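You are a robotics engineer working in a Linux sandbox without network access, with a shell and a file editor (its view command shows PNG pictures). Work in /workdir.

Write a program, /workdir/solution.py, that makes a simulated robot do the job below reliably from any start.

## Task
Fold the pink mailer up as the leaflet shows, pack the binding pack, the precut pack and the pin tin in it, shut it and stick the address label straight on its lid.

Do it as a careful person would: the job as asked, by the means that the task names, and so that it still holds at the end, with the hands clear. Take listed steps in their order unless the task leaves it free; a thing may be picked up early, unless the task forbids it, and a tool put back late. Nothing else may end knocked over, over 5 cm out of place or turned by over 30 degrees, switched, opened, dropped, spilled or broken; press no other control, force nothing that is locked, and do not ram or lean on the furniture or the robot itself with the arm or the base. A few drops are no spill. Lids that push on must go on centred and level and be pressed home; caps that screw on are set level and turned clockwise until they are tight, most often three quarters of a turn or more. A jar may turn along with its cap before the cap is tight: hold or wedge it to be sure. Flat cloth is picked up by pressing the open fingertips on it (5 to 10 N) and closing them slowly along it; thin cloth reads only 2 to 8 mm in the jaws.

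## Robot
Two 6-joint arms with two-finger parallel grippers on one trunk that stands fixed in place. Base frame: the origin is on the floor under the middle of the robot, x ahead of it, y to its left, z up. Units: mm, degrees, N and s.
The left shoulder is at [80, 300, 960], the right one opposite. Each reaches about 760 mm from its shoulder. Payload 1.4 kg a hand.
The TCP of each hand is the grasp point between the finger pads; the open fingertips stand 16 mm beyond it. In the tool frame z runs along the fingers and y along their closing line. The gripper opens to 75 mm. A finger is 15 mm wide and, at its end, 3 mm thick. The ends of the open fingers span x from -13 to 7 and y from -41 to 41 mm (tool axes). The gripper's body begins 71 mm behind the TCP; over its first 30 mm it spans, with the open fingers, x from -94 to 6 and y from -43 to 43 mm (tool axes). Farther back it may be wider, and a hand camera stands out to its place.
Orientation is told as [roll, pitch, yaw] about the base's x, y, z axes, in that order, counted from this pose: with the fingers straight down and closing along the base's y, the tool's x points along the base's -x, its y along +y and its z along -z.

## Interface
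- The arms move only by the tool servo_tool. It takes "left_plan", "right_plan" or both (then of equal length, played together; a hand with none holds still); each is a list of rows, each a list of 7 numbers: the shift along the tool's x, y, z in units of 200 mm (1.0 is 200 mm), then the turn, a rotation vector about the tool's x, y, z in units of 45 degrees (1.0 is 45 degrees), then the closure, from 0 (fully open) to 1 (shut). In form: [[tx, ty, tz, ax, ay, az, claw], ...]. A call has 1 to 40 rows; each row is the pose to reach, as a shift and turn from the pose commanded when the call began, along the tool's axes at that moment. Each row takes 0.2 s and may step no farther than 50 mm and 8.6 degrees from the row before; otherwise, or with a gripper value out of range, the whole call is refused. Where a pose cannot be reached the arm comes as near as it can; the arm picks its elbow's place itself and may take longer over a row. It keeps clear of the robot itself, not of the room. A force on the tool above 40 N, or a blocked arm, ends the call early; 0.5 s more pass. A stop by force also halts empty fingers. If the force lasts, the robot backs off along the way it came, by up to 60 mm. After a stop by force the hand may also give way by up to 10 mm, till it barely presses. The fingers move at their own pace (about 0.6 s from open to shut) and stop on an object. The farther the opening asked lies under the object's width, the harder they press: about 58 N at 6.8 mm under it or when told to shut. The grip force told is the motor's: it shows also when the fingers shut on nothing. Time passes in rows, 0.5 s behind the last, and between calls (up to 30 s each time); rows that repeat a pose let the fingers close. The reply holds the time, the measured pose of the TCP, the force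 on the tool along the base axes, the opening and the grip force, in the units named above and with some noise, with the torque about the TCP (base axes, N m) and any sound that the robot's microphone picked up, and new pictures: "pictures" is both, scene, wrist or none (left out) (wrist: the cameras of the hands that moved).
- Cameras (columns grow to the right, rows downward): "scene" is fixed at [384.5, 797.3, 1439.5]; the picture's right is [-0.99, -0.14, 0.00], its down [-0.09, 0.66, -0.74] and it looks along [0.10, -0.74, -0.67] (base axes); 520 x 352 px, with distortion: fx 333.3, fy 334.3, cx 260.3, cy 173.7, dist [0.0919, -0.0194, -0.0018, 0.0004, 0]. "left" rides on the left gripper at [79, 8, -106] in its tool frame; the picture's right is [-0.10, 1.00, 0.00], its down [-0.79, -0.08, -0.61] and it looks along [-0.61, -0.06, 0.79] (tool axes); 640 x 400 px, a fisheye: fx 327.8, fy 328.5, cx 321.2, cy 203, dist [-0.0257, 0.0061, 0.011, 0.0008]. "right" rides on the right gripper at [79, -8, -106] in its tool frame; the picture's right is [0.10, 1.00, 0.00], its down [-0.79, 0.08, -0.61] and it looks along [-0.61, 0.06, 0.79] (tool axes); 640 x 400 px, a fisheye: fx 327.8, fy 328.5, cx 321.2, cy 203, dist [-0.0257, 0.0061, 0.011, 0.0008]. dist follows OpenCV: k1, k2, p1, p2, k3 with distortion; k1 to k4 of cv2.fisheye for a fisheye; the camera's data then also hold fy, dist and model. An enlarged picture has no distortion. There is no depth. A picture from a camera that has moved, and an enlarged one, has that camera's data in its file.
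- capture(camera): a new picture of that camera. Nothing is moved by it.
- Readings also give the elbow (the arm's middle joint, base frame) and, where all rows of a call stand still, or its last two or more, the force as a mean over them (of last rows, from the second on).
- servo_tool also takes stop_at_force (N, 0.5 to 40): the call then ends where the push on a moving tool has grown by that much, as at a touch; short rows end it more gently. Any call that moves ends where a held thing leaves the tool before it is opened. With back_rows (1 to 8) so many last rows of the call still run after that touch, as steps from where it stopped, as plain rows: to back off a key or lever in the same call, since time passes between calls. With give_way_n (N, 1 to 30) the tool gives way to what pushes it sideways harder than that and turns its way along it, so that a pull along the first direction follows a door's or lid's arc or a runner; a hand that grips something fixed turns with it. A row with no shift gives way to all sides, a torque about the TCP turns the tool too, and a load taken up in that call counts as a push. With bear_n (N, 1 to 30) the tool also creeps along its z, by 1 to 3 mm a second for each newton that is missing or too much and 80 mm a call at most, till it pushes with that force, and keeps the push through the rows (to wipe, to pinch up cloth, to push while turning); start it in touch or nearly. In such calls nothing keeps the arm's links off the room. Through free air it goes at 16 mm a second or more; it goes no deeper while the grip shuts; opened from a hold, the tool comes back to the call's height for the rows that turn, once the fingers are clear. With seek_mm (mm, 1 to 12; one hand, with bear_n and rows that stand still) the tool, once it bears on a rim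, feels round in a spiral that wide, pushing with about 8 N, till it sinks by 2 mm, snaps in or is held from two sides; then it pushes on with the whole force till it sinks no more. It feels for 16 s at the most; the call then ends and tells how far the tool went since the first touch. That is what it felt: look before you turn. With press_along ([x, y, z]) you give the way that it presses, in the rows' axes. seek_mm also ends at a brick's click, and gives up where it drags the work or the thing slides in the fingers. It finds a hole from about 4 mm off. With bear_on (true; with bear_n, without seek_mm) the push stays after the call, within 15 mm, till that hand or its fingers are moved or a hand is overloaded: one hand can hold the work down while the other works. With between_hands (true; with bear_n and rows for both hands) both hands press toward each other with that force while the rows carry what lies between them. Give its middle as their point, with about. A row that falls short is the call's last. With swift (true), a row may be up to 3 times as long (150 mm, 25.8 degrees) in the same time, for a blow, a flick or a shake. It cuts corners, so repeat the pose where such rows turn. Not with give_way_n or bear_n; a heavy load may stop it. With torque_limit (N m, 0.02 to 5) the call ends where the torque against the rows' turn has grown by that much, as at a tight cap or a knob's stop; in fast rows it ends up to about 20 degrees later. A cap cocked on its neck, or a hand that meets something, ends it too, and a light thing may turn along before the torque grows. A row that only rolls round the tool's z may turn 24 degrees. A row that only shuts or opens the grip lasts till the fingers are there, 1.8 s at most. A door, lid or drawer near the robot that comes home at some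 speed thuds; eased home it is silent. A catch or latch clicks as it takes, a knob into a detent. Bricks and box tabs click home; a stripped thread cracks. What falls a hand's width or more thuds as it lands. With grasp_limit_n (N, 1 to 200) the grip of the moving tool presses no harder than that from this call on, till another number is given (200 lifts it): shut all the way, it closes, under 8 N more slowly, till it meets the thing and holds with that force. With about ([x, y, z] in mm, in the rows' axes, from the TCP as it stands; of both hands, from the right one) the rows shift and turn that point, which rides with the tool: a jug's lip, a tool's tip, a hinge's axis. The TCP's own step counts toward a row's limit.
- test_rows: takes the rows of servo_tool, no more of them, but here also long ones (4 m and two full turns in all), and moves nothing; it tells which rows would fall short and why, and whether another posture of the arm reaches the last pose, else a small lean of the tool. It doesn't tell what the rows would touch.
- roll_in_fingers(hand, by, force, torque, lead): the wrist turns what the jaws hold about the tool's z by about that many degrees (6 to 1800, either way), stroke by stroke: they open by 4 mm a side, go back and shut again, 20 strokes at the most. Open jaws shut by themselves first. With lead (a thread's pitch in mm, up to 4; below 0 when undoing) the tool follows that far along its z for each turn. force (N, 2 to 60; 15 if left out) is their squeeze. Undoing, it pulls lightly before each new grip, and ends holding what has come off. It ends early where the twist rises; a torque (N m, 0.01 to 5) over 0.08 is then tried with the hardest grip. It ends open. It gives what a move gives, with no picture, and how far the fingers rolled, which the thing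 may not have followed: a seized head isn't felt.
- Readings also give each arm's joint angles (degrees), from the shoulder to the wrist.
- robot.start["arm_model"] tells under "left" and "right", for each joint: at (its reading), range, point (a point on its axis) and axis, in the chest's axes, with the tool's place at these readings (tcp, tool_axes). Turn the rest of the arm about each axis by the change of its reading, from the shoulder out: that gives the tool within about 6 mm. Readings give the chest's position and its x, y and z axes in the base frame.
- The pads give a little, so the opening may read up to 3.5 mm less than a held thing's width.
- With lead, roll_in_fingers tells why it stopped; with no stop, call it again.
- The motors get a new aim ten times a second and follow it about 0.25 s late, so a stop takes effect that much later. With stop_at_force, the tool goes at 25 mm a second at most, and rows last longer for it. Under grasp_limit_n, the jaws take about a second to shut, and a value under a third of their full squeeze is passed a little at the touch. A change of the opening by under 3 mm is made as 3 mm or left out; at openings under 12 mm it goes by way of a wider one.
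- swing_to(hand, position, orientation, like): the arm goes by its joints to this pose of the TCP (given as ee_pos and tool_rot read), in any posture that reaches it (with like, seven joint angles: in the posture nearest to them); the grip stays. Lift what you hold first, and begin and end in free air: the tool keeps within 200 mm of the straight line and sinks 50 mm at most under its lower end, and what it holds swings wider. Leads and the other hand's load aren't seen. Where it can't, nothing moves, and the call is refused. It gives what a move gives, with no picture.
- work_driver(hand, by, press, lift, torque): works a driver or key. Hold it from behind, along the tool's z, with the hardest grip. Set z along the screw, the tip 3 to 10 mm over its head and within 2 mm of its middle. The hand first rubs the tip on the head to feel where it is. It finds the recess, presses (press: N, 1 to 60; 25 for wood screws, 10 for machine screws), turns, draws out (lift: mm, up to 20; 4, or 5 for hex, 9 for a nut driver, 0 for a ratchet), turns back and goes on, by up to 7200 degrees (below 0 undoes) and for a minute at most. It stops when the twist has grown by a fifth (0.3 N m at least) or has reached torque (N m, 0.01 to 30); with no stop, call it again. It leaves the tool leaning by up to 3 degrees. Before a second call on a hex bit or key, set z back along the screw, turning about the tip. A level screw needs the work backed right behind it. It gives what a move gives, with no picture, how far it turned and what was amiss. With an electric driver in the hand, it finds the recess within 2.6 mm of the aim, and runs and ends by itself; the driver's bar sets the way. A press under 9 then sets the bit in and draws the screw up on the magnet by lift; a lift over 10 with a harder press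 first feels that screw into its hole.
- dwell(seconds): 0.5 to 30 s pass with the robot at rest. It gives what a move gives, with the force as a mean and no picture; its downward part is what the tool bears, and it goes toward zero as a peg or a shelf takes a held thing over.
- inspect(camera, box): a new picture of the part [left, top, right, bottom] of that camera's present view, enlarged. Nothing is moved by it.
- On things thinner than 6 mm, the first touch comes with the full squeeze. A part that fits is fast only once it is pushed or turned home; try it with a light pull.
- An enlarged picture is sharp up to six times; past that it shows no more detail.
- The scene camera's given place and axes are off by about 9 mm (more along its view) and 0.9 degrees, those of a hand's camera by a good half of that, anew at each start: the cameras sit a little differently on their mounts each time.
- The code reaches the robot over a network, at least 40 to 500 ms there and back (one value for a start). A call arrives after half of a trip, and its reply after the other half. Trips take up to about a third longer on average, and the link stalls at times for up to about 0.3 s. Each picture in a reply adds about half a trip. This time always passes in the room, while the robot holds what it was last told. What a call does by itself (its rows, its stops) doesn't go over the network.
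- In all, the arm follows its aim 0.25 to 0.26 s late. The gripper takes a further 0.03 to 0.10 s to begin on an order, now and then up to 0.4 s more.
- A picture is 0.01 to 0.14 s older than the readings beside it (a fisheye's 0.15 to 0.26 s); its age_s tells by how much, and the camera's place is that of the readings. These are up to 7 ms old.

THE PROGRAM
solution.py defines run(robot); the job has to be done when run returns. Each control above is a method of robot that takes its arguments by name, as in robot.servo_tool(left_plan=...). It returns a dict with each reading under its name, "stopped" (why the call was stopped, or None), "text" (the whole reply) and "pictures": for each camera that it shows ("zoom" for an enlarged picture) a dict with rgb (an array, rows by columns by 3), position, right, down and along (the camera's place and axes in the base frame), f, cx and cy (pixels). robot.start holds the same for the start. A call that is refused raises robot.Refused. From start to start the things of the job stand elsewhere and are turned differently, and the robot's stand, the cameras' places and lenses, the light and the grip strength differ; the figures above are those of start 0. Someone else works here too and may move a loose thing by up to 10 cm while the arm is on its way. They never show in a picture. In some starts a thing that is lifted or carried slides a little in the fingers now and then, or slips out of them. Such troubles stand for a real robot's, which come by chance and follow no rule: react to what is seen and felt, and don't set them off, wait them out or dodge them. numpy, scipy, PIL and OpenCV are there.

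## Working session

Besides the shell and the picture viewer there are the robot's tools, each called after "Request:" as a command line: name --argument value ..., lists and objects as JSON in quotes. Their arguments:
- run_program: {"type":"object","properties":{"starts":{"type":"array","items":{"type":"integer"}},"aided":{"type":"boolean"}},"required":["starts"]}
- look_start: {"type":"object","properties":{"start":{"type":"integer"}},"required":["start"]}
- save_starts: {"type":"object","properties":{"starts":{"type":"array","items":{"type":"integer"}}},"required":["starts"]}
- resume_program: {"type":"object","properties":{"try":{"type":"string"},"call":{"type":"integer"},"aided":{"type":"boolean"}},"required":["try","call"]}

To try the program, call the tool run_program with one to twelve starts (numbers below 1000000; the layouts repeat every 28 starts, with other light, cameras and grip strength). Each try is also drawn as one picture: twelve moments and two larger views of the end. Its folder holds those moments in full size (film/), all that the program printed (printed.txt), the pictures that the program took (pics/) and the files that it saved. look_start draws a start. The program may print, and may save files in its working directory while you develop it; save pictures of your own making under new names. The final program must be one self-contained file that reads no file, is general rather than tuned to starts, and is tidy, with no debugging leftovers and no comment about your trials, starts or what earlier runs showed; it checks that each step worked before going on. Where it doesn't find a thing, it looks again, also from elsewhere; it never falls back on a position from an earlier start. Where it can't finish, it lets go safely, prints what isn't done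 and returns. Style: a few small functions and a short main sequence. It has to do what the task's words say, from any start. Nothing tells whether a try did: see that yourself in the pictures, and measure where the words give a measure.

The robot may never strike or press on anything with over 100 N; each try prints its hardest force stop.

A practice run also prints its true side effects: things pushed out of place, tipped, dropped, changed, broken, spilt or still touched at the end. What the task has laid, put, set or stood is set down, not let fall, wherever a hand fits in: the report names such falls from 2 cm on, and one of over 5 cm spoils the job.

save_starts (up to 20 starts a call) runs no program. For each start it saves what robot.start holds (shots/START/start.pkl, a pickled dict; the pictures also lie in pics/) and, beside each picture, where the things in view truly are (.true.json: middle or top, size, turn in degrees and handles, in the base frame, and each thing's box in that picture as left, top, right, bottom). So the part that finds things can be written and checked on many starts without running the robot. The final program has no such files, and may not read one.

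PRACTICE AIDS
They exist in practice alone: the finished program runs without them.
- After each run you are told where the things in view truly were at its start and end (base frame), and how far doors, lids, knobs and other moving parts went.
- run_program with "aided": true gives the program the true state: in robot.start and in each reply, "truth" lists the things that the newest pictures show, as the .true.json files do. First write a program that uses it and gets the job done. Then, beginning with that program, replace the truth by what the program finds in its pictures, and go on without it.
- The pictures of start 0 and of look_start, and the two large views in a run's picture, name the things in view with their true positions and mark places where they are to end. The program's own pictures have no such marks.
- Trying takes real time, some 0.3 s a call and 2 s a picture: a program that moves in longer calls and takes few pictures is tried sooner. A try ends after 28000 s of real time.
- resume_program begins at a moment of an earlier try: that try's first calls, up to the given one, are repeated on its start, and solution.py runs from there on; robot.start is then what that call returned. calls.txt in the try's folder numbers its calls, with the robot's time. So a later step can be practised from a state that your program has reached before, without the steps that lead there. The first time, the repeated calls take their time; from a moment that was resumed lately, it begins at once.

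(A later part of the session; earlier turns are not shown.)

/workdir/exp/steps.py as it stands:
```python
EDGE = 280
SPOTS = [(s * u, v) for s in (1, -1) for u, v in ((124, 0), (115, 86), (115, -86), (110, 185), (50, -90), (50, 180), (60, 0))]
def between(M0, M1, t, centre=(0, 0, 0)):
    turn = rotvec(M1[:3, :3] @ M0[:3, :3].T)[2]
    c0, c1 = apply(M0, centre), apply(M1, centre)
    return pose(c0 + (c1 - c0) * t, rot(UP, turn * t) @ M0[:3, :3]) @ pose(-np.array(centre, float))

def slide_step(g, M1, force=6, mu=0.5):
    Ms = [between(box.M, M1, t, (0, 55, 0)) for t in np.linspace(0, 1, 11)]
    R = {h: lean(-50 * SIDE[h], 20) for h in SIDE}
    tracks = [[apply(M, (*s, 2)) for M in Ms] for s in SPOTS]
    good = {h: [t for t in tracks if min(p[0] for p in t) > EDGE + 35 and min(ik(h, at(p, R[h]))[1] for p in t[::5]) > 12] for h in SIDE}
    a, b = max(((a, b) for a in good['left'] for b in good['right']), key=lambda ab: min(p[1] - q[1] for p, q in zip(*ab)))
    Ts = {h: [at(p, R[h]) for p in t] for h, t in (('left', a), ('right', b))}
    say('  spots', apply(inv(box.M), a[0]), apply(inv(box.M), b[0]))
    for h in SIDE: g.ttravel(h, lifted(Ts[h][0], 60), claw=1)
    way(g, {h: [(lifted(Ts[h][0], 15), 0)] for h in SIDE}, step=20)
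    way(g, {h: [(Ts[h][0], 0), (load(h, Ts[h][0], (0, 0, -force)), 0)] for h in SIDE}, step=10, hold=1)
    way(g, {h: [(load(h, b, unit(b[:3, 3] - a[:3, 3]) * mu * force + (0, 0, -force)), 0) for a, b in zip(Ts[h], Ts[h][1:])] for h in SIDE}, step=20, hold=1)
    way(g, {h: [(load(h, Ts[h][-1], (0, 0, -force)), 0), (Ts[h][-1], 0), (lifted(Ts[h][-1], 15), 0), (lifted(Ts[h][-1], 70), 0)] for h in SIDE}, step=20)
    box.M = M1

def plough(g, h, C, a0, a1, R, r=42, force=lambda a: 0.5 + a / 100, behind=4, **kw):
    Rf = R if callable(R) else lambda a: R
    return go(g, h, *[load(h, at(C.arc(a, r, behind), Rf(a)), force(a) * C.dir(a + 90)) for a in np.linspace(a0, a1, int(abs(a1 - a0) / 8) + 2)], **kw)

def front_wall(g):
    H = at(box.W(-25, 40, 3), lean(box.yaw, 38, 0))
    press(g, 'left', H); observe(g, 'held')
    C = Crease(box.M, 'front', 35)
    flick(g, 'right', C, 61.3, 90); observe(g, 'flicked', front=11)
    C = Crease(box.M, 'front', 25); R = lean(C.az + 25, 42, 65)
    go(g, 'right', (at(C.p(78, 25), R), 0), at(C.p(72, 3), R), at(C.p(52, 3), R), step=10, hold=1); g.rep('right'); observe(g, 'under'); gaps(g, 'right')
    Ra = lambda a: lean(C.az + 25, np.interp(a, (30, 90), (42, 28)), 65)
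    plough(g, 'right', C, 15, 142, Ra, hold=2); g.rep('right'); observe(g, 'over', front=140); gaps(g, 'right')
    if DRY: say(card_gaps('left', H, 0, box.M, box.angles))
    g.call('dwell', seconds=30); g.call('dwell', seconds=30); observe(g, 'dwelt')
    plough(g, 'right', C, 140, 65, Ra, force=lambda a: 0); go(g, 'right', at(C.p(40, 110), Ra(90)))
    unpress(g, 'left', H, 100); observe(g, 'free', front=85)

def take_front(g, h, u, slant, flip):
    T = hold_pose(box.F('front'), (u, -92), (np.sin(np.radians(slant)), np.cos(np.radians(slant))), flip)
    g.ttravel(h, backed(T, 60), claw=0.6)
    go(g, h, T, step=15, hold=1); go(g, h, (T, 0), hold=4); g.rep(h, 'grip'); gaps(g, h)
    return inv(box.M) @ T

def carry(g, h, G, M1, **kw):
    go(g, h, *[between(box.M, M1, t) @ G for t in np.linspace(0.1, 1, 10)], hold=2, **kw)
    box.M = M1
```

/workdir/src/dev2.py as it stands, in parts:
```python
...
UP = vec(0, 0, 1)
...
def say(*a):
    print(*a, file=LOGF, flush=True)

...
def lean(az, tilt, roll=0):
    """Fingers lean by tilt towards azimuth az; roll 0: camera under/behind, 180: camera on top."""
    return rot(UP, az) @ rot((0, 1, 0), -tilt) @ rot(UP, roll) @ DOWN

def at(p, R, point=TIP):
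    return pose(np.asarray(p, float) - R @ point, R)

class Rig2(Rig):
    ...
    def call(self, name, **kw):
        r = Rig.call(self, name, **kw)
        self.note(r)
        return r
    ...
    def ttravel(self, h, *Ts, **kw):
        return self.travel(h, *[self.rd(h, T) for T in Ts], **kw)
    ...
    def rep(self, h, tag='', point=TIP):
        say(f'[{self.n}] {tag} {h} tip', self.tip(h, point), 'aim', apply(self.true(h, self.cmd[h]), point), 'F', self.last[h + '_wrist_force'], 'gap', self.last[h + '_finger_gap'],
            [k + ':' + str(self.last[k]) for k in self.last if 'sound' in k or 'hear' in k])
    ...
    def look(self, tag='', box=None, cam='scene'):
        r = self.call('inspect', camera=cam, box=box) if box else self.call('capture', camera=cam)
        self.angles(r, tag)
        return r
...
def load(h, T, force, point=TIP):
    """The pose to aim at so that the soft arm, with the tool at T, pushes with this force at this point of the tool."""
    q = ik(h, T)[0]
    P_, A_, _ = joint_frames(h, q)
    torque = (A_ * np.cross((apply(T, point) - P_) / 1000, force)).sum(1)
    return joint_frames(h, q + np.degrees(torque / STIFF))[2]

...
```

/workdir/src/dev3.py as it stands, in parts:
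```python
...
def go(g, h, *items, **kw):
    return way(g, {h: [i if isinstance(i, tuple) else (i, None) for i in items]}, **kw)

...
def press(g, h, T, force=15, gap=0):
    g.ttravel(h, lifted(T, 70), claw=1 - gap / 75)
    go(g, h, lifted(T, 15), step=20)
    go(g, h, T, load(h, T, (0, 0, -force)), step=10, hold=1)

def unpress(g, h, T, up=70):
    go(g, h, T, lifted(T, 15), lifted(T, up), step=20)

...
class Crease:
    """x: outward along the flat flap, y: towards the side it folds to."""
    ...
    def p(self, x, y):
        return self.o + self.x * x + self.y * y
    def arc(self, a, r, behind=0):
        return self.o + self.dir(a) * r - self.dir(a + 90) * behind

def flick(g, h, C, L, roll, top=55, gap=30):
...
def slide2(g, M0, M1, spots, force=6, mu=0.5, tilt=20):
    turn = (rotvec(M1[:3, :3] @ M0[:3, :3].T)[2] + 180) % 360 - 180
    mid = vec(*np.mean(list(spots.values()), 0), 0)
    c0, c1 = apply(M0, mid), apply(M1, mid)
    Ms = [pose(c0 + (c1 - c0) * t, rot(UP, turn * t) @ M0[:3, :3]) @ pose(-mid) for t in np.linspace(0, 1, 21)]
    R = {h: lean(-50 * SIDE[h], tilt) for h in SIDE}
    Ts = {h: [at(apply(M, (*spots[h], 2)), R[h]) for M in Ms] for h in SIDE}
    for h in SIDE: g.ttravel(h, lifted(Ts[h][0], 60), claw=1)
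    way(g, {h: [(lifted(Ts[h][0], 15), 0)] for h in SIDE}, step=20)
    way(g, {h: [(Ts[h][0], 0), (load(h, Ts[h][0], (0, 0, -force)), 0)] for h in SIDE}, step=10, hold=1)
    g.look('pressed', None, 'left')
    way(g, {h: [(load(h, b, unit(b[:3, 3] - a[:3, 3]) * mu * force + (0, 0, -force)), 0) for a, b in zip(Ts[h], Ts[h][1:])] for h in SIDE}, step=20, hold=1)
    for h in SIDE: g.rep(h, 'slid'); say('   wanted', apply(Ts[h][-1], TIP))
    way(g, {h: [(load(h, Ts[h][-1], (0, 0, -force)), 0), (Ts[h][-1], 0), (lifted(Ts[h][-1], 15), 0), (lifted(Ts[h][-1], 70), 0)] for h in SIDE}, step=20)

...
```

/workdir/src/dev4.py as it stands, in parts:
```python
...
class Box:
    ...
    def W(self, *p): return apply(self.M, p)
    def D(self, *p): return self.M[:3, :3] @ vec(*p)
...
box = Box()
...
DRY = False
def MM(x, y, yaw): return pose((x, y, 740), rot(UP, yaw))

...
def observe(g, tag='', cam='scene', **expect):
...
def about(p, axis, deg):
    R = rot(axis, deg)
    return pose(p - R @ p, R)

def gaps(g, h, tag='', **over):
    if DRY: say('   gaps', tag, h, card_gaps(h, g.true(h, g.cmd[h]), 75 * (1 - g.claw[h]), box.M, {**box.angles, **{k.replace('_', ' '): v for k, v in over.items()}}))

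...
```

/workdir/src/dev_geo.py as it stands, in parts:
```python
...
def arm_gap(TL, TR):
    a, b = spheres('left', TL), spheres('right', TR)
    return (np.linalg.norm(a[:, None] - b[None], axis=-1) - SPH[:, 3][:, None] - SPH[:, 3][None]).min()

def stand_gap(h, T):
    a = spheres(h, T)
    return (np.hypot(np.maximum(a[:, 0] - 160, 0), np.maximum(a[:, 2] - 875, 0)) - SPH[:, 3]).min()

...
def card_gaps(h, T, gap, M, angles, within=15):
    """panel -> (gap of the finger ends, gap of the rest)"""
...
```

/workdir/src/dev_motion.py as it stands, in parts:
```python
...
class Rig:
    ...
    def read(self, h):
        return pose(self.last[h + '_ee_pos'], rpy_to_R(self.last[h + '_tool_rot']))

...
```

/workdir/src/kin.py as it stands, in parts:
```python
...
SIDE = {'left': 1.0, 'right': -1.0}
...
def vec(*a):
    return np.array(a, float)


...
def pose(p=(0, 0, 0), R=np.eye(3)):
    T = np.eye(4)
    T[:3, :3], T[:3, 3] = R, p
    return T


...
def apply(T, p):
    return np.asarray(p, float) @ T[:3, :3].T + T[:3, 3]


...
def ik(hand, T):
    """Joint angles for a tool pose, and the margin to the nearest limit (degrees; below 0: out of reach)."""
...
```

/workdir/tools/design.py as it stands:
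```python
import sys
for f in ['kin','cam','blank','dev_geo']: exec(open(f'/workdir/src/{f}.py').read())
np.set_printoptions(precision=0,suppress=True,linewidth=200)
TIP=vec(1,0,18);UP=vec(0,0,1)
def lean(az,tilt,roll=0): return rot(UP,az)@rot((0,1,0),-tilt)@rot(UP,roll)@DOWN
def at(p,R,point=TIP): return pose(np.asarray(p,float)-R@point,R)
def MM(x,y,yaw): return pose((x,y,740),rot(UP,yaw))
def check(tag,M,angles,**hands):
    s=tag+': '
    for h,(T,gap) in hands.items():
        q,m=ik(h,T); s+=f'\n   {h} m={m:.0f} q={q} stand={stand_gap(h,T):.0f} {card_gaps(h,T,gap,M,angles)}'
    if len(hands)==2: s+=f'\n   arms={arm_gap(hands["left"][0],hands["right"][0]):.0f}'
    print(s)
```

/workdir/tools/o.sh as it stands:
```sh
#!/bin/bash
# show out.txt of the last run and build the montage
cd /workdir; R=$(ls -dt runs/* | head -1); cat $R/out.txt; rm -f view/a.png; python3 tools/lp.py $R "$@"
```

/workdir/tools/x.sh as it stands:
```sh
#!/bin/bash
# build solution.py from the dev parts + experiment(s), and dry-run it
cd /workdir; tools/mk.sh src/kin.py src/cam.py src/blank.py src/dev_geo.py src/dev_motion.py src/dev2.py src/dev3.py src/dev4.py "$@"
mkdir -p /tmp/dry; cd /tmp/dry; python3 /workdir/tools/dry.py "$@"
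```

```bash
cd /workdir && tools/o.sh 4 0.6
```

```text
  spots [-124.    0.    2.] [115. -86.   2.]
[7] slid [404, 46, 741] -66 tilt 0 
[11] held [404, 46, 741] -66 tilt 0 
[15] pushed right tip [304.2 -34.5 739.4] aim [346.1 -10.6 753.5] F [-7.4, -3.2, -0.1] gap 30.4 []
[16] up right tip [348.5 -12.7 790.6] aim [348.1 -14.3 788.6] F [-0.5, -1.7, 0.1] gap 30.0 []
[17] flick [([404.0, 46.0, 741.0], -66.0, 0)] {'left wall top': 0.1}
[19] off [([404.0, 46.0, 741.0], -66.0, 0)] {'left wall top': 0.1}
[20] flicked [404, 46, 741] -66 tilt 0 
[21]  right tip [304.9 -25.1 744.8] aim [313.2 -21.8 743.9] F [-10.3, -4.3, 9.4] gap 0.0 []
[22] under [404, 46, 741] -66 tilt 0 
[23]  right tip [388.8  10.6 769.5] aim [390.1  11.3 768.3] F [-0.5, -1.2, 0.6] gap 0.0 []
[24] over [404, 46, 741] -66 tilt 0 
[27] dwelt [405, 46, 741] -66 tilt 0 
[31] free [405, 46, 741] -66 tilt 0 
  UNREACH right [  68.9  101.3  140.9 -152.2  119.9  -90. ] -64.18149762450301
ABORT
9 (1536, 720)
```

```bash
cd /workdir && python3 tools/lp.py 22 2 1 11 17 19 22 && python3 - <<'E'
exec(open('/workdir/tools/design.py').read())
import pickle,glob
np.set_printoptions(precision=1)
L=pickle.load(open(glob.glob('runs/022*')[0]+'/log.pkl','rb'))
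for e in L:
    if e[0] in (3,4,5,6,12,13,14,15,16,18,21) :
        r=e[3]
        for h in SIDE:
            if h+'_plan' in e[2]: print(e[0],h,len(e[2][h+'_plan']),'read',r[h+'_ee_pos'],'cmd',e[4][h][:3,3],'F',r[h+'_wrist_force'],'q',r[h+'_joint angles'], 'qc', ik(h,e[4][h])[0])
E
```

```text
4 (1280, 800)
3 left 3 read [409.8, 219.1, 771.2] cmd [408.5 219.1 769.3] F [-0.4, -0.7, 2.0] q [12.2, 30.2, 0.0, 116.9, 19.4, 79.1, -37.4] qc [ 12.1  30.3 117.4  18.8  78.7 -37.5]
3 right 3 read [324.7, -40.8, 773.1] cmd [323.4 -40.9 770.5] F [0.5, 0.7, 0.4] q [43.5, 31.7, 0.0, 114.0, 18.3, 86.5, -5.4] qc [ 43.5  32.1 114.1  18.1  86.1  -5.8]
4 left 6 read [409.2, 219.8, 755.2] cmd [393.1 223.6 741.9] F [-1.3, -0.4, 7.9] q [12.1, 32.6, 0.0, 117.9, 16.0, 79.0, -37.5] qc [ 12.1  34.3 119.   16.5  79.1 -37.5]
4 right 6 read [323.7, -43.4, 755.0] cmd [310.4 -53.5 741.5] F [-1.5, -1.1, 7.8] q [43.3, 34.4, 0.0, 114.7, 15.5, 86.4, -5.9] qc [ 43.5  36.1 115.7  16.2  86.2  -5.8]
5 left 12 read [345.2, 155.2, 756.1] cmd [314.9 155.  743.9] F [2.1, 2.1, 5.5] q [26.3, 25.5, 0.0, 130.8, 6.4, 82.7, -23.4] qc [ 27.3  26.8 132.4   8.6  80.2 -22.5]
5 right 12 read [397.5, -110.1, 755.3] cmd [ 401.5 -120.8  744. ] F [-3.0, 1.0, 4.7] q [28.0, 37.9, 0.0, 108.0, 20.2, 81.6, -20.5] qc [ 27.4  39.5 108.4  18.5  83.7 -21.3]
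6 left 7 read [337.1, 159.9, 823.7] cmd [337.7 157.5 827.3] F [0.4, 0.5, -3.8] q [26.4, 13.5, 0.0, 126.7, 24.3, 83.3, -23.4] qc [ 26.7  13.2 126.   25.   83.1 -23.2]
6 right 7 read [399.3, -107.2, 825.8] cmd [ 400.6 -106.   829.1] F [1.1, 1.3, -2.4] q [28.0, 29.1, 0.0, 103.5, 32.8, 80.9, -20.7] qc [ 28.1  28.8 103.2  33.   80.9 -20.5]
12 right 12 read [314.8, -40.3, 831.4] cmd [314.3 -41.5 830.8] F [-3.2, -3.9, -0.5] q [52.1, 29.2, 0.0, 102.6, 45.6, 90.9, -61.2] qc [ 52.1  29.5 102.4  46.   91.2 -61.5]
13 right 3 read [313.7, -40.5, 772.9] cmd [313.8 -42.2 771.5] F [0.1, -0.2, 2.3] q [52.2, 36.4, 0.0, 106.6, 34.8, 90.9, -61.3] qc [ 52.1  36.7 106.5  35.   91.2 -61.5]
14 right 3 read [312.1, -42.5, 754.8] cmd [311.2 -43.8 752.5] F [0.6, 0.1, 1.1] q [52.2, 38.9, 0.0, 107.5, 31.9, 90.9, -61.4] qc [ 52.1  39.3 107.3  32.1  90.9 -61.5]
15 right 8 read [316.7, -38.9, 755.0] cmd [357.3 -16.8 768.6] F [-7.4, -3.2, -0.1] q [51.9, 40.2, 0.0, 104.9, 33.6, 90.9, -61.7] qc [ 50.8  39.5 103.2  27.   94.2 -63.9]
16 right 12 read [361.3, -17.5, 808.4] cmd [361.  -18.9 806.3] F [-0.5, -1.7, 0.1] q [49.7, 37.6, 0.0, 94.9, 41.0, 92.5, -64.4] qc [ 49.3  38.1  94.6  41.5  91.9 -64.9]
18 right 8 read [298.9, -49.8, 800.9] cmd [298.1 -48.8 802.4] F [1.8, 0.5, 0.2] q [53.4, 30.5, 0.0, 108.9, 39.2, 91.4, -60.6] qc [ 53.5  30.1 109.1  39.   91.4 -60.1]
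21 right 13 read [296.2, -46.1, 741.8] cmd [304.6 -42.6 740.8] F [-10.3, -4.3, 9.4] q [55.0, 30.0, 0.0, 148.4, -35.1, 93.2, -61.0] qc [ 53.8  30.9 146.7 -34.5  92.3 -61.4]
```

View /workdir/view/a.png

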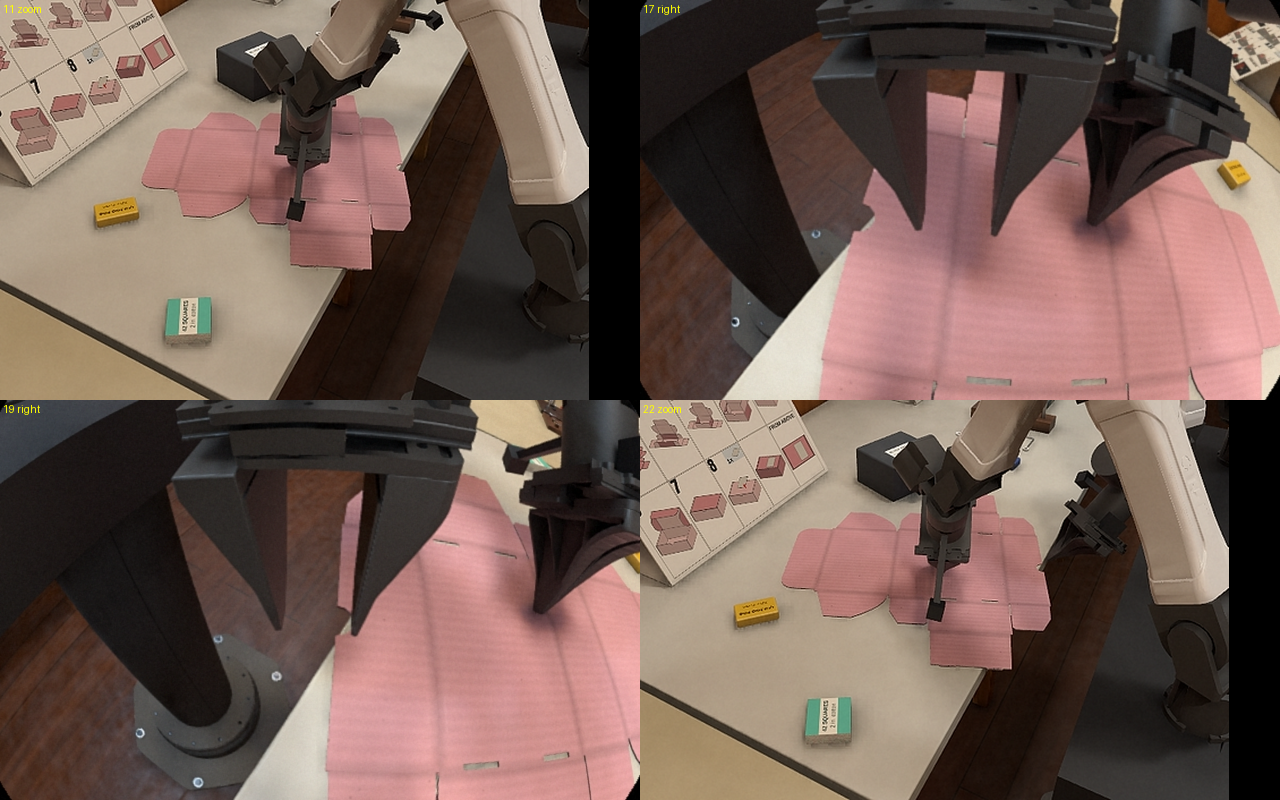

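```bash
cd /workdir
sed -i 's/^EDGE = 280/EDGE = 305/; s/def slide_step(g, M1, force=6, mu=0.5):/def slide_step(g, M1, force=6, mu=0.5, tilt=20, n=11, gap=0):/; s/np.linspace(0, 1, 11)\]/np.linspace(0, 1, n)]/; s/lean(-50 \* SIDE\[h\], 20)/lean(-50 * SIDE[h], tilt)/; s/for p in t\[::5\]/for p in (t[0], t[-1])/' exp/steps.py
cat > exp/e16.py <<'E'
def main(g):
    s = 1
    for kw in (dict(), dict(force=3), dict(force=12), dict(tilt=0), dict(tilt=35), dict(n=31), dict(n=5), dict(mu=0.8), dict(mu=0.2), dict(force=20)):
        y0 = box.yaw; c = box.W(0, 55, 0)
        slide_step(g, about(c, UP, 25 * s) @ box.M, **kw); observe(g, str(kw)); say('   ratio', (box.yaw - y0) / 25 / s, box.W(0, 55, 0) - c); s = -s
    for d in ((30, 0, 0), (0, -60, 0), (-30, 0, 0), (0, 60, 0)):
        c = box.W(0, 55, 0); slide_step(g, pose(d) @ box.M); observe(g, str(d)); say('   moved', box.W(0, 55, 0) - c)
E
tools/x.sh exp/steps.py exp/e16.py | grep '!!\|UNR'
```

```text
Traceback (most recent call last):
  File "/workdir/tools/dry.py", line 12, in <module>
    run(Fake(st)); print(open('out.txt').read())
    ~~~^^^^^^^^^^
  File "<string>", line 75, in run
  File "EXP", line 5, in main
    Rig2.rep = lambda *a, **k: None
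            ^^^^^^^^^^^^^^^^^^^^^^^
  File "EXP", line 14, in slide_step
ValueError: max() iterable argument is empty
```

Request:
run_program --starts '[19]' --aided true

```text
start 19: the program crashed; ended at 40 s after 21 calls; force stops 0; side effects: none; picture: runs/023_start19/film.png
truly, at the start (base frame, mm): pink mailer middle [411.0, 90.0, 741.0], turned -89.0 degrees; binding pack middle [485.0, -311.0, 748.0], turned 176.0 degrees; pink mailer inside top [415.0, 90.0, 742.0], turned -89.0 degrees; precut pack middle [427.0, 412.0, 748.0], turned -58.0 degrees; pin tin middle [625.0, 305.0, 748.0], turned 48.0 degrees; address label middle [595.0, -123.0, 815.0], turned -109.0 degrees; pink mailer left front ear middle [321.0, 205.0, 741.0], turned to -0.0 degrees (shut 90.0, open 0.0); pink mailer right front ear middle [324.0, -28.0, 741.0], turned to -0.0 degrees (shut 90.0, open 0.0); pink mailer left outer wall middle [409.0, 214.0, 741.0], turned to -0.0 degrees (shut 90.0, open 0.0); pink mailer left wall top middle [409.0, 247.0, 741.0], turned to 0.0 degrees (shut 90.0, open 0.0); pink mailer right wall top middle [413.0, -68.0, 741.0], turned to 0.0 degrees (shut 90.0, open 0.0); pink mailer right inner wall middle [413.0, -101.0, 741.0], turned to 0.0 degrees (shut 90.0, open 0.0); pink mailer front wall middle [321.0, 88.0, 741.0], turned to 0.0 degrees (shut 90.0, open 0.0); pink mailer right outer wall middle [412.0, -35.0, 741.0], turned to -0.0 degrees (shut 90.0, open 0.0); pink mailer left inner wall middle [408.0, 280.0, 741.0], turned to 0.0 degrees (shut 90.0, open 0.0); pink mailer left back ear middle [497.0, 208.0, 741.0], turned to 0.0 degrees (shut 90.0, open 0.0)
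truly, at the end (base frame, mm): pink mailer middle [427.0, 76.0, 741.0], turned -72.0 degrees; binding pack middle [485.0, -311.0, 748.0], turned 176.0 degrees; pink mailer inside top [431.0, 78.0, 742.0], turned -72.0 degrees; precut pack middle [427.0, 412.0, 748.0], turned -58.0 degrees; pin tin middle [625.0, 305.0, 748.0], turned 48.0 degrees; address label middle [595.0, -123.0, 815.0], turned -109.0 degrees; pink mailer right outer wall middle [466.0, -42.0, 741.0], turned to -0.0 degrees (shut 90.0, open 0.0); pink mailer right wall top middle [476.0, -74.0, 741.0], turned to 0.2 degrees (shut 90.0, open 0.0); pink mailer left back ear middle [475.0, 215.0, 741.0], turned to 0.0 degrees (shut 90.0, open 0.0); pink mailer right inner wall middle [486.0, -105.0, 741.0], turned to -0.0 degrees (shut 90.0, open 0.0); pink mailer left outer wall middle [389.0, 195.0, 741.0], turned to 0.0 degrees (shut 90.0, open 0.0); pink mailer left wall top middle [379.0, 227.0, 741.0], turned to 0.1 degrees (shut 90.0, open 0.0); pink mailer left inner wall middle [369.0, 258.0, 741.0], turned to -0.0 degrees (shut 90.0, open 0.0); pink mailer right back ear middle [547.0, -8.0, 741.0], turned to 0.0 degrees (shut 90.0, open 0.0); pink mailer right front ear middle [380.0, -62.0, 741.0], turned to 0.0 degrees (shut 90.0, open 0.0); pink mailer left lid wing middle [565.0, 235.0, 741.0], turned to 0.0 degrees (shut 90.0, open 0.0)
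truly, parts that move: pink mailer left front ear turns from 90 (shut) to 0 (open) degrees: -0 at the start, -0 to -0 on the way, 0 at the end; pink mailer right front ear turns from 90 (shut) to 0 (open) degrees: -0 at the start, -0 to -0 on the way, 0 at the end; pink mailer left outer wall turns from 90 (shut) to 0 (open) degrees: -0 at the start, -0 to -0 on the way, 0 at the end; pink mailer left wall top turns from 90 (shut) to 0 (open) degrees: 0 at the start, 0 to 0.1 on the way, 0.1 at the end; pink mailer right wall top turns from 90 (shut) to 0 (open) degrees: 0 at the start, 0 to 0.2 on the way, 0.2 at the end; pink mailer right inner wall turns from 90 (shut) to 0 (open) degrees: 0 at the start, 0 to 0 on the way, -0 at the end; pink mailer front wall turns from 90 (shut) to 0 (open) degrees: 0 at the start, 0 to 0 on the way, 0 at the end; pink mailer right outer wall turns from 90 (shut) to 0 (open) degrees: -0 at the start, -0 to -0 on the way, -0 at the end
Traceback (most recent call last):
  File "solution.py", line 609, in run
    main(g)
    ~~~~^^^
  File "solution.py", line 668, in main
    slide_step(g, about(c, UP, 25 * s) @ box.M, **kw); observe(g, str(kw)); say('   ratio', (box.yaw - y0) / 25 / s, box.W(0, 55, 0) - c); s = -s
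    ~~~~~~~~~~^^^^^^^^^^^^^^^^^^^^^^^^^^^^^^^^^^^^^^^
  File "solution.py", line 627, in slide_step
    a, b = max(((a, b) for a in good['left'] for b in good['right']), key=lambda ab: min(p[1] - q[1] for p, q in zip(*ab)))
           ~~~^^^^^^^^^^^^^^^^^^^^^^^^^^^^^^^^^^^^^^^^^^^^^^^^^^^^^^^^^^^^^^^^^^^^^^^^^^^^^^^^^^^^^^^^^^^^^^^^^^^^^^^^^^^^^
ValueError: max() iterable argument is empty
```

```bash
cd /workdir && tools/o.sh 4 0.6
```

```text
  spots [-115.   86.    2.] [124.   0.   2.]
[7] {} [418, 72, 741] -71 tilt 0 
   ratio 0.72 [ 4.  -1.1  0. ]
  spots [-124.    0.    2.] [124.   0.   2.]
[14] {'force': 3} [417, 93, 741] -89 tilt 0 
   ratio 0.72 [2.  4.1 0. ]
  spots [-115.   86.    2.] [124.   0.   2.]
[21] {'force': 12} [427, 76, 741] -72 tilt 0 
   ratio 0.6800000000000006 [ 7.3 -1.   0. ]
3 (1059, 240)
```

```bash
cd /workdir && sed -i 's/for p in (t\[0\], t\[-1\])) > 12/for p in (t[0], t[-1])) > 6/; s/R = {h: lean(-50 \* SIDE\[h\], tilt) for h in SIDE}/R = {h: lean(-50 * SIDE[h], tilt, roll * SIDE[h]) for h in SIDE}/; s/n=11, gap=0):/n=11, roll=0):/' exp/steps.py
cat > exp/e16.py <<'E'
def main(g):
    s = 1
    for kw in (dict(tilt=10), dict(tilt=35), dict(n=31), dict(n=4), dict(mu=0.8), dict(mu=0.2), dict(roll=70, tilt=35), dict(roll=70, tilt=50)):
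        y0 = box.yaw; c = box.W(0, 55, 0)
        slide_step(g, about(c, UP, 25 * s) @ box.M, **kw); observe(g, str(kw)); say('   ratio', (box.yaw - y0) / 25 / s, box.W(0, 55, 0) - c); s = -s
    for d in ((30, 0, 0), (0, -60, 0), (-30, 0, 0), (0, 60, 0)):
        c = box.W(0, 55, 0); slide_step(g, pose(d) @ box.M); observe(g, str(d)); say('   moved', box.W(0, 55, 0) - c)
E
tools/x.sh exp/steps.py exp/e16.py | grep '!!\|UNR'
```

```text
(no output)
```

Request:
run_program --starts '[19]' --aided true

```text
start 19: the program ran to its end; ended at 167 s after 84 calls; force stops 0; side effects: none; picture: runs/024_start19/film.png
truly, at the start (base frame, mm): pink mailer middle [411.0, 90.0, 741.0], turned -89.0 degrees; binding pack middle [485.0, -311.0, 748.0], turned 176.0 degrees; pink mailer inside top [415.0, 90.0, 742.0], turned -89.0 degrees; precut pack middle [427.0, 412.0, 748.0], turned -58.0 degrees; pin tin middle [625.0, 305.0, 748.0], turned 48.0 degrees; address label middle [595.0, -123.0, 815.0], turned -109.0 degrees; pink mailer left front ear middle [321.0, 205.0, 741.0], turned to -0.0 degrees (shut 90.0, open 0.0); pink mailer right front ear middle [324.0, -28.0, 741.0], turned to -0.0 degrees (shut 90.0, open 0.0); pink mailer left outer wall middle [409.0, 214.0, 741.0], turned to -0.0 degrees (shut 90.0, open 0.0); pink mailer left wall top middle [409.0, 247.0, 741.0], turned to 0.0 degrees (shut 90.0, open 0.0); pink mailer right wall top middle [413.0, -68.0, 741.0], turned to 0.0 degrees (shut 90.0, open 0.0); pink mailer right inner wall middle [413.0, -101.0, 741.0], turned to 0.0 degrees (shut 90.0, open 0.0); pink mailer front wall middle [321.0, 88.0, 741.0], turned to 0.0 degrees (shut 90.0, open 0.0); pink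 mailer right outer wall middle [412.0, -35.0, 741.0], turned to -0.0 degrees (shut 90.0, open 0.0); pink mailer left inner wall middle [408.0, 280.0, 741.0], turned to 0.0 degrees (shut 90.0, open 0.0); pink mailer left back ear middle [497.0, 208.0, 741.0], turned to 0.0 degrees (shut 90.0, open 0.0)
truly, at the end (base frame, mm): pink mailer middle [448.0, 111.0, 741.0], turned -76.0 degrees; binding pack middle [485.0, -311.0, 748.0], turned 176.0 degrees; pink mailer inside top [452.0, 112.0, 742.0], turned -76.0 degrees; precut pack middle [427.0, 412.0, 748.0], turned -58.0 degrees; pin tin middle [633.0, 324.0, 748.0], turned 52.0 degrees; address label middle [595.0, -123.0, 815.0], turned -109.0 degrees; pink mailer left lid wing middle [596.0, 259.0, 741.0], turned to -0.0 degrees (shut 90.0, open 0.0); pink mailer right front ear middle [391.0, -24.0, 741.0], turned to -0.0 degrees (shut 90.0, open 0.0); pink mailer left back ear middle [506.0, 245.0, 741.0], turned to 0.0 degrees (shut 90.0, open 0.0); pink mailer right outer wall middle [478.0, -10.0, 741.0], turned to 0.0 degrees (shut 90.0, open 0.0); pink mailer right wall top middle [486.0, -43.0, 741.0], turned to 0.1 degrees (shut 90.0, open 0.0); pink mailer front wall middle [362.0, 89.0, 741.0], turned to 0.0 degrees (shut 90.0, open 0.0); pink mailer lid middle [621.0, 153.0, 741.0], turned to 0.0 degrees (shut 90.0, open 0.0); pink mailer right inner wall middle [494.0, -74.0, 741.0], turned to -0.0 degrees (shut 90.0, open 0.0); pink mailer tuck flap middle [704.0, 174.0, 741.0], turned to 0.0 degrees (shut 90.0, open 0.0); pink mailer back wall middle [535.0, 132.0, 741.0], turned to -0.0 degrees (shut 90.0, open 0.0)
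truly, parts that move: pink mailer left front ear turns from 90 (shut) to 0 (open) degrees: -0 at the start, -0 to -0 on the way, 0 at the end; pink mailer right front ear turns from 90 (shut) to 0 (open) degrees: -0 at the start, -0 to -0 on the way, -0 at the end; pink mailer left outer wall turns from 90 (shut) to 0 (open) degrees: -0 at the start, -0 to -0 on the way, -0 at the end; pink mailer left wall top turns from 90 (shut) to 0 (open) degrees: 0 at the start, 0 to 0.1 on the way, 0.1 at the end; pink mailer right wall top turns from 90 (shut) to 0 (open) degrees: 0 at the start, 0 to 0.2 on the way, 0.1 at the end; pink mailer right inner wall turns from 90 (shut) to 0 (open) degrees: 0 at the start, 0 to 0 on the way, -0 at the end; pink mailer front wall turns from 90 (shut) to 0 (open) degrees: 0 at the start, 0 to 0 on the way, 0 at the end; pink mailer right outer wall turns from 90 (shut) to 0 (open) degrees: -0 at the start, -0 to -0 on the way, 0 at the end
```

```bash
cd /workdir && tools/o.sh 4 0.6 | grep -v spots
```

```text
[7] {'tilt': 10} [416, 72, 741] -72 tilt 0 
   ratio 0.6800000000000006 [ 2.3 -2.   0. ]
[14] {'tilt': 35} [420, 94, 741] -91 tilt 0 
   ratio 0.76 [6.7 4.  0. ]
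[21] {'n': 31} [426, 78, 741] -75 tilt 0 
   ratio 0.64 [ 4.1 -0.8  0. ]
[28] {'n': 4} [433, 101, 741] -93 tilt 0 
   ratio 0.7199999999999994 [8.8 5.9 0. ]
[35] {'mu': 0.8} [431, 85, 741] -76 tilt 0 
   ratio 0.6799999999999994 [-3.6  0.2  0. ]
[42] {'mu': 0.2} [434, 102, 741] -90 tilt 0 
   ratio 0.5599999999999994 [4.6 3.7 0. ]
[49] {'roll': 70, 'tilt': 35} [443, 83, 741] -71 tilt 0 
   ratio 0.7599999999999989 [ 6.  -1.1  0. ]
[56] {'roll': 70, 'tilt': 50} [440, 87, 741] -74 tilt 0 
   ratio 0.11999999999999943 [-2.1  1.3  0. ]
[63] (30, 0, 0) [467, 86, 741] -75 tilt 0 
   moved [27.3 -1.9  0. ]
[70] (0, -60, 0) [463, 51, 741] -75 tilt 0 
   moved [ -4. -35.   0.]
[77] (-30, 0, 0) [445, 53, 741] -76 tilt 0 
   moved [-17.8   1.1   0. ]
[84] (0, 60, 0) [448, 111, 741] -76 tilt 0 
   moved [ 3. 58.  0.]
12 (1412, 720)
```

```bash
cd /workdir
python3 - <<'E'
import re
s=open('/workdir/exp/steps.py').read()
a=s.index('def front_wall'); b=s.index('def take_front')
s=s[:a]+'''def slide_to(g, goal, tol=8):
    for _ in range(10):
        c = vec(0, 55, 0)
        miss = max(np.linalg.norm(apply(goal, p) - box.W(*p)) for p in ((-100, -100, 0), (100, 100, 0)))
        if miss < tol: return
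        slide_step(g, between(box.M, goal, 1.0 if DRY else min(1.3, 130 / miss), c), tilt=25); observe(g, f'slid {miss:.0f}')

def front_wall(g):
    H = at(box.W(-25, 40, 3), lean(box.yaw, 38, 0))
    press(g, 'left', H); observe(g, 'held')
    u = (EDGE - 13 - box.W(0, -103, 0)[0]) / box.D(1, 0, 0)[0]; say('  u', u)
    C = Crease(box.M, 'front', u)
    Ra = lambda a: lean(np.interp(a, (0, 90), (75, 60)), np.interp(a, (30, 90), (42, 28)), 70)
    R = Ra(0); p = C.arc(-20, 47)
    g.ttravel('right', at(p + (-5, -50, 70), R), claw=1)
    go(g, 'right', at(p + (-5, -45, 0), R), at(p, R), step=12, hold=1); g.rep('right'); observe(g, 'under'); gaps(g, 'right')
    plough(g, 'right', C, -20, 60, Ra, r=47, behind=0, hold=1); g.rep('right'); observe(g, 'up', front=60); gaps(g, 'right')
    plough(g, 'right', C, 60, 142, Ra, r=45, hold=2); g.rep('right'); observe(g, 'over', front=140); gaps(g, 'right')
    if DRY: say(card_gaps('left', H, 0, box.M, box.angles))
    g.call('dwell', seconds=30); g.call('dwell', seconds=30); observe(g, 'dwelt')
    plough(g, 'right', C, 140, 65, Ra, force=lambda a: 0); go(g, 'right', at(C.p(40, 110), Ra(90)))
    unpress(g, 'left', H, 100); observe(g, 'free', front=85)

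'''+s[b:]
open('/workdir/exp/steps.py','w').write(s)
E
cat > exp/e15.py <<'E'
def main(g):
    slide_to(g, MM(EDGE + 95, 50, -55))
    front_wall(g)
    g.ttravel('left', at((380, 330, 900), lean(-90, 20, 60)))
    G = take_front(g, 'right', 40, -15, -1)
    carry(g, 'right', G, MM(420, 50, -55)); observe(g, 'carried')
    roll = about(vec(140, 0, 0), (0, 1, 0), 15)
    go(g, 'right', box.M @ roll @ G, step=10, hold=2); M = box.M; observe(g, 'rolled'); g.look('', None, 'left')
E
tools/x.sh exp/steps.py exp/e15.py
```

```text
  spots [-115.   86.    2.] [124.   0.   2.]
  u -41.19300923264076
   !! [10] line [3, 42] right stand 11
   !! [11] line [3, 43] right stand 9
   gaps  right {'front': (0, 3), 'table': (-18, 0)}
   !! [12] line [3, 44, 26] right stand 17
   gaps  right {'front': (2, 14)}
   !! [13] line [3, 45, 26] arms 10
   gaps  right {'front': (0, 26)}
{'base': (0, 22), 'back': (13, 23), 'table': (0, 24)}
   !! [16] line [3, 48, 26] arms 14
   gaps  right {'front': (0, 0)}
```

```bash
cd /workdir && cat > /tmp/d1.py <<'E'
exec(open('/workdir/tools/design.py').read())
import itertools
res=[]
for az,tilt,roll in itertools.product(range(50,101,10),(35,42),range(-180,180,30)):
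    sc=[]
    for xc in (365,490):
        M=MM(xc,50,-50); R=lean(az,tilt,roll); H=at(apply(M,(-20,42,3)),lean(-50,40,0))
        for a,r in ((0,78),(12,52),(60,45),(100,45),(142,45)):
            Ra=lean(az,np.interp(a,(30,90),(tilt,28)),roll)
            p=apply(M,(50,-58.5-r*np.cos(np.radians(a))-4*np.sin(np.radians(a)),max(3,1+r*np.sin(np.radians(a))-4*np.cos(np.radians(a)))))
            T=at(p,Ra); cg=card_gaps('right',T,0,M,{'front':max(a,20)},40)
            sc.append((ik('right',T)[1],stand_gap('right',T),arm_gap(H,T),min(v[1] for v in cg.values()),min([v[0] for k,v in cg.items() if 'ear' in k]+[40])))
    m=np.min(sc,0); res.append((min(m[0]+5,m[1],m[2],m[3]+10,m[4]+10),az,tilt,roll,m))
res.sort(key=lambda r:-r[0])
for r in res[:10]: print(r)
E
python3 /tmp/d1.py
```

```text
(np.float64(20.692788180668458), 70, 35, 60, array([19., 21., 21., 12., 27.]))
(np.float64(20.0), 70, 35, -30, array([24., 26., 31., 10., 25.]))
(np.float64(20.0), 70, 42, -30, array([24., 23., 31., 10., 23.]))
(np.float64(19.0), 80, 35, -30, array([17., 47., 25.,  9., 23.]))
(np.float64(18.0), 80, 35, -60, array([15., 22., 52.,  8., 14.]))
(np.float64(18.0), 80, 42, -30, array([17., 46., 25.,  8., 21.]))
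(np.float64(17.756554902566933), 70, 42, 60, array([14., 18., 21., 12., 26.]))
(np.float64(17.141843334387247), 50, 35, -120, array([12., 27., 55., 12., 12.]))
(np.float64(17.0), 80, 42, -60, array([15., 20., 52.,  7., 13.]))
(np.float64(17.0), 90, 35, 0, array([18., 87., 18.,  7., 19.]))
```

```bash
cd /workdir
python3 - <<'E'
s=open('/workdir/exp/steps.py').read()
a=s.index('def front_wall'); b=s.index('def take_front')
s=s[:a]+'''def front_wall(g):
    H = at(box.W(-20, 42, 3), lean(box.yaw, 40, 0))
    press(g, 'left', H); observe(g, 'held')
    C = Crease(box.M, 'front', 25)
    flick(g, 'right', C, 61.3, 90, top=65); observe(g, 'flicked', front=20)
    C = Crease(box.M, 'front', 50)
    Ra = lambda a: lean(C.az + 30, np.interp(a, (30, 90), (38, 28)), -30); R = Ra(0)
    g.ttravel('right', at(C.p(82, 50), R), claw=1)
    go(g, 'right', at(C.p(78, 6), R), at(C.p(48, 6), R), step=10, hold=1); g.rep('right'); observe(g, 'under'); gaps(g, 'right')
    plough(g, 'right', C, 15, 142, Ra, r=45, hold=2); g.rep('right'); observe(g, 'over', front=140); gaps(g, 'right')
    g.call('dwell', seconds=30); g.call('dwell', seconds=30); observe(g, 'dwelt')
    plough(g, 'right', C, 140, 65, Ra, force=lambda a: 0); go(g, 'right', at(C.p(40, 110), Ra(90)))
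    unpress(g, 'left', H, 100); observe(g, 'free', front=85)

'''+s[b:]
open('/workdir/exp/steps.py','w').write(s)
E
cat > exp/e15.py <<'E'
def main(g):
    slide_to(g, MM(EDGE + 120, 50, -50))
    front_wall(g)
    g.ttravel('left', at((380, 330, 900), lean(-90, 20, 60)))
    G = take_front(g, 'right', 40, -15, -1)
    carry(g, 'right', G, MM(420, 50, -50)); observe(g, 'carried')
    roll = about(vec(140, 0, 0), (0, 1, 0), 15)
    go(g, 'right', box.M @ roll @ G, step=10, hold=2); M = box.M; observe(g, 'rolled'); g.look('', None, 'left')
E
tools/x.sh exp/steps.py exp/e15.py
```

```text
  spots [-115.   86.    2.] [124.   0.   2.]
   gaps  right {'front': (0, 8), 'table': (2, 25)}
   gaps  right {'front': (0, 23)}
   gaps  right {'front': (0, 0)}
```

Request:
run_program --starts '[19]' --aided true

```text
start 19: the program ran to its end; ended at 225 s after 96 calls; force stops 0; side effects: none; picture: runs/025_start19/film.png
truly, at the start (base frame, mm): pink mailer middle [411.0, 90.0, 741.0], turned -89.0 degrees; binding pack middle [485.0, -311.0, 748.0], turned 176.0 degrees; pink mailer inside top [415.0, 90.0, 742.0], turned -89.0 degrees; precut pack middle [427.0, 412.0, 748.0], turned -58.0 degrees; pin tin middle [625.0, 305.0, 748.0], turned 48.0 degrees; address label middle [595.0, -123.0, 815.0], turned -109.0 degrees; pink mailer left front ear middle [321.0, 205.0, 741.0], turned to -0.0 degrees (shut 90.0, open 0.0); pink mailer right front ear middle [324.0, -28.0, 741.0], turned to -0.0 degrees (shut 90.0, open 0.0); pink mailer left outer wall middle [409.0, 214.0, 741.0], turned to -0.0 degrees (shut 90.0, open 0.0); pink mailer left wall top middle [409.0, 247.0, 741.0], turned to 0.0 degrees (shut 90.0, open 0.0); pink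 mailer right wall top middle [413.0, -68.0, 741.0], turned to 0.0 degrees (shut 90.0, open 0.0); pink mailer right inner wall middle [413.0, -101.0, 741.0], turned to 0.0 degrees (shut 90.0, open 0.0); pink mailer front wall middle [321.0, 88.0, 741.0], turned to 0.0 degrees (shut 90.0, open 0.0); pink mailer right outer wall middle [412.0, -35.0, 741.0], turned to -0.0 degrees (shut 90.0, open 0.0); pink mailer left inner wall middle [408.0, 280.0, 741.0], turned to 0.0 degrees (shut 90.0, open 0.0); pink mailer left back ear middle [497.0, 208.0, 741.0], turned to 0.0 degrees (shut 90.0, open 0.0)
truly, at the end (base frame, mm): pink mailer middle [420.0, 53.0, 741.0], turned -55.0 degrees; binding pack middle [485.0, -311.0, 748.0], turned 176.0 degrees; pink mailer inside top [423.0, 56.0, 742.0], turned -55.0 degrees; precut pack middle [427.0, 412.0, 748.0], turned -58.0 degrees; pin tin middle [624.0, 312.0, 748.0], turned 41.0 degrees; address label middle [595.0, -123.0, 815.0], turned -109.0 degrees; pink mailer front wall middle [347.0, 2.0, 741.0], turned to -0.0 degrees (shut 90.0, open 0.0); pink mailer right front ear middle [416.0, -93.0, 741.0], turned to 0.0 degrees (shut 90.0, open 0.0); pink mailer right outer wall middle [492.0, -48.0, 741.0], turned to -0.0 degrees (shut 90.0, open 0.0); pink mailer right wall top middle [511.0, -75.0, 741.0], turned to 0.1 degrees (shut 90.0, open 0.0); pink mailer left front ear middle [280.0, 98.0, 741.0], turned to 0.0 degrees (shut 90.0, open 0.0); pink mailer right inner wall middle [530.0, -102.0, 741.0], turned to -0.0 degrees (shut 90.0, open 0.0); pink mailer left back ear middle [424.0, 200.0, 741.0], turned to 0.0 degrees (shut 90.0, open 0.0); pink mailer left inner wall middle [309.0, 209.0, 741.0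], turned to -0.0 degrees (shut 90.0, open 0.0); pink mailer left lid wing middle [503.0, 246.0, 741.0], turned to 0.0 degrees (shut 90.0, open 0.0); pink mailer back wall middle [493.0, 105.0, 741.0], turned to 0.0 degrees (shut 90.0, open 0.0)
truly, parts that move: pink mailer left front ear turns from 90 (shut) to 0 (open) degrees: -0 at the start, -0 to -0 on the way, 0 at the end; pink mailer right front ear turns from 90 (shut) to 0 (open) degrees: -0 at the start, -0 to -0 on the way, 0 at the end; pink mailer left outer wall turns from 90 (shut) to 0 (open) degrees: -0 at the start, -0 to -0 on the way, 0 at the end; pink mailer left wall top turns from 90 (shut) to 0 (open) degrees: 0 at the start, 0 to 0 on the way, 0 at the end; pink mailer right wall top turns from 90 (shut) to 0 (open) degrees: 0 at the start, 0 to 0.1 on the way, 0.1 at the end; pink mailer right inner wall turns from 90 (shut) to 0 (open) degrees: 0 at the start, 0 to 0 on the way, -0 at the end; pink mailer front wall turns from 90 (shut) to 0 (open) degrees: 0 at the start, 0 to 0 on the way, -0 at the end; pink mailer right outer wall turns from 90 (shut) to 0 (open) degrees: -0 at the start, -0 to -0 on the way, -0 at the end
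```

```bash
cd /workdir && tools/o.sh 4 0.6 | grep -v spots
```

```text
[7] slid 128 [420, 55, 741] -59 tilt 0 
[14] slid 27 [420, 54, 741] -55 tilt 0 
[21] slid 17 [420, 54, 741] -54 tilt 0 
[28] slid 14 [419, 54, 741] -54 tilt 0 
[35] slid 15 [419, 54, 741] -54 tilt 0 
[42] slid 15 [419, 54, 741] -54 tilt 0 
[49] slid 15 [419, 54, 741] -54 tilt 0 
[56] slid 15 [419, 54, 741] -54 tilt 0 
[63] slid 15 [419, 54, 741] -54 tilt 0 
[70] slid 15 [419, 54, 741] -54 tilt 0 
[74] held [419, 54, 741] -54 tilt 0 
[78] pushed right tip [368.7  -5.4 755.6] aim [371.6  -4.8 755.9] F [-1.3, -0.8, -0.2] gap 30.0 []
[79] up right tip [372.4  -6.3 790.8] aim [372.3  -6.6 789.5] F [-2.8, -2.0, -0.4] gap 30.0 []
[80] flick [([419.0, 54.0, 741.0], -54.0, 0)] {}
[82] off [([419.0, 54.0, 741.0], -54.0, 0)] {}
[83] flicked [419, 54, 741] -54 tilt 0 
[85]  right tip [363.5 -49.7 747.9] aim [362.3 -49.  746.9] F [-0.7, -1.3, 1.0] gap 0.0 []
[86] under [420, 54, 741] -54 tilt 0 
[87]  right tip [430.6  -2.  771.1] aim [430.9  -1.4 769.8] F [-1.0, -0.6, -0.6] gap 0.0 []
[88] over [420, 54, 741] -54 tilt 0 
[91] dwelt [420, 53, 741] -55 tilt 0 
[95] free [420, 53, 741] -55 tilt 0 
  UNREACH right [  43.3  102.3  141.3 -153.5   83.3  -90. ] -65.5373631168925
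ABORT
18 (1536, 1200)
```

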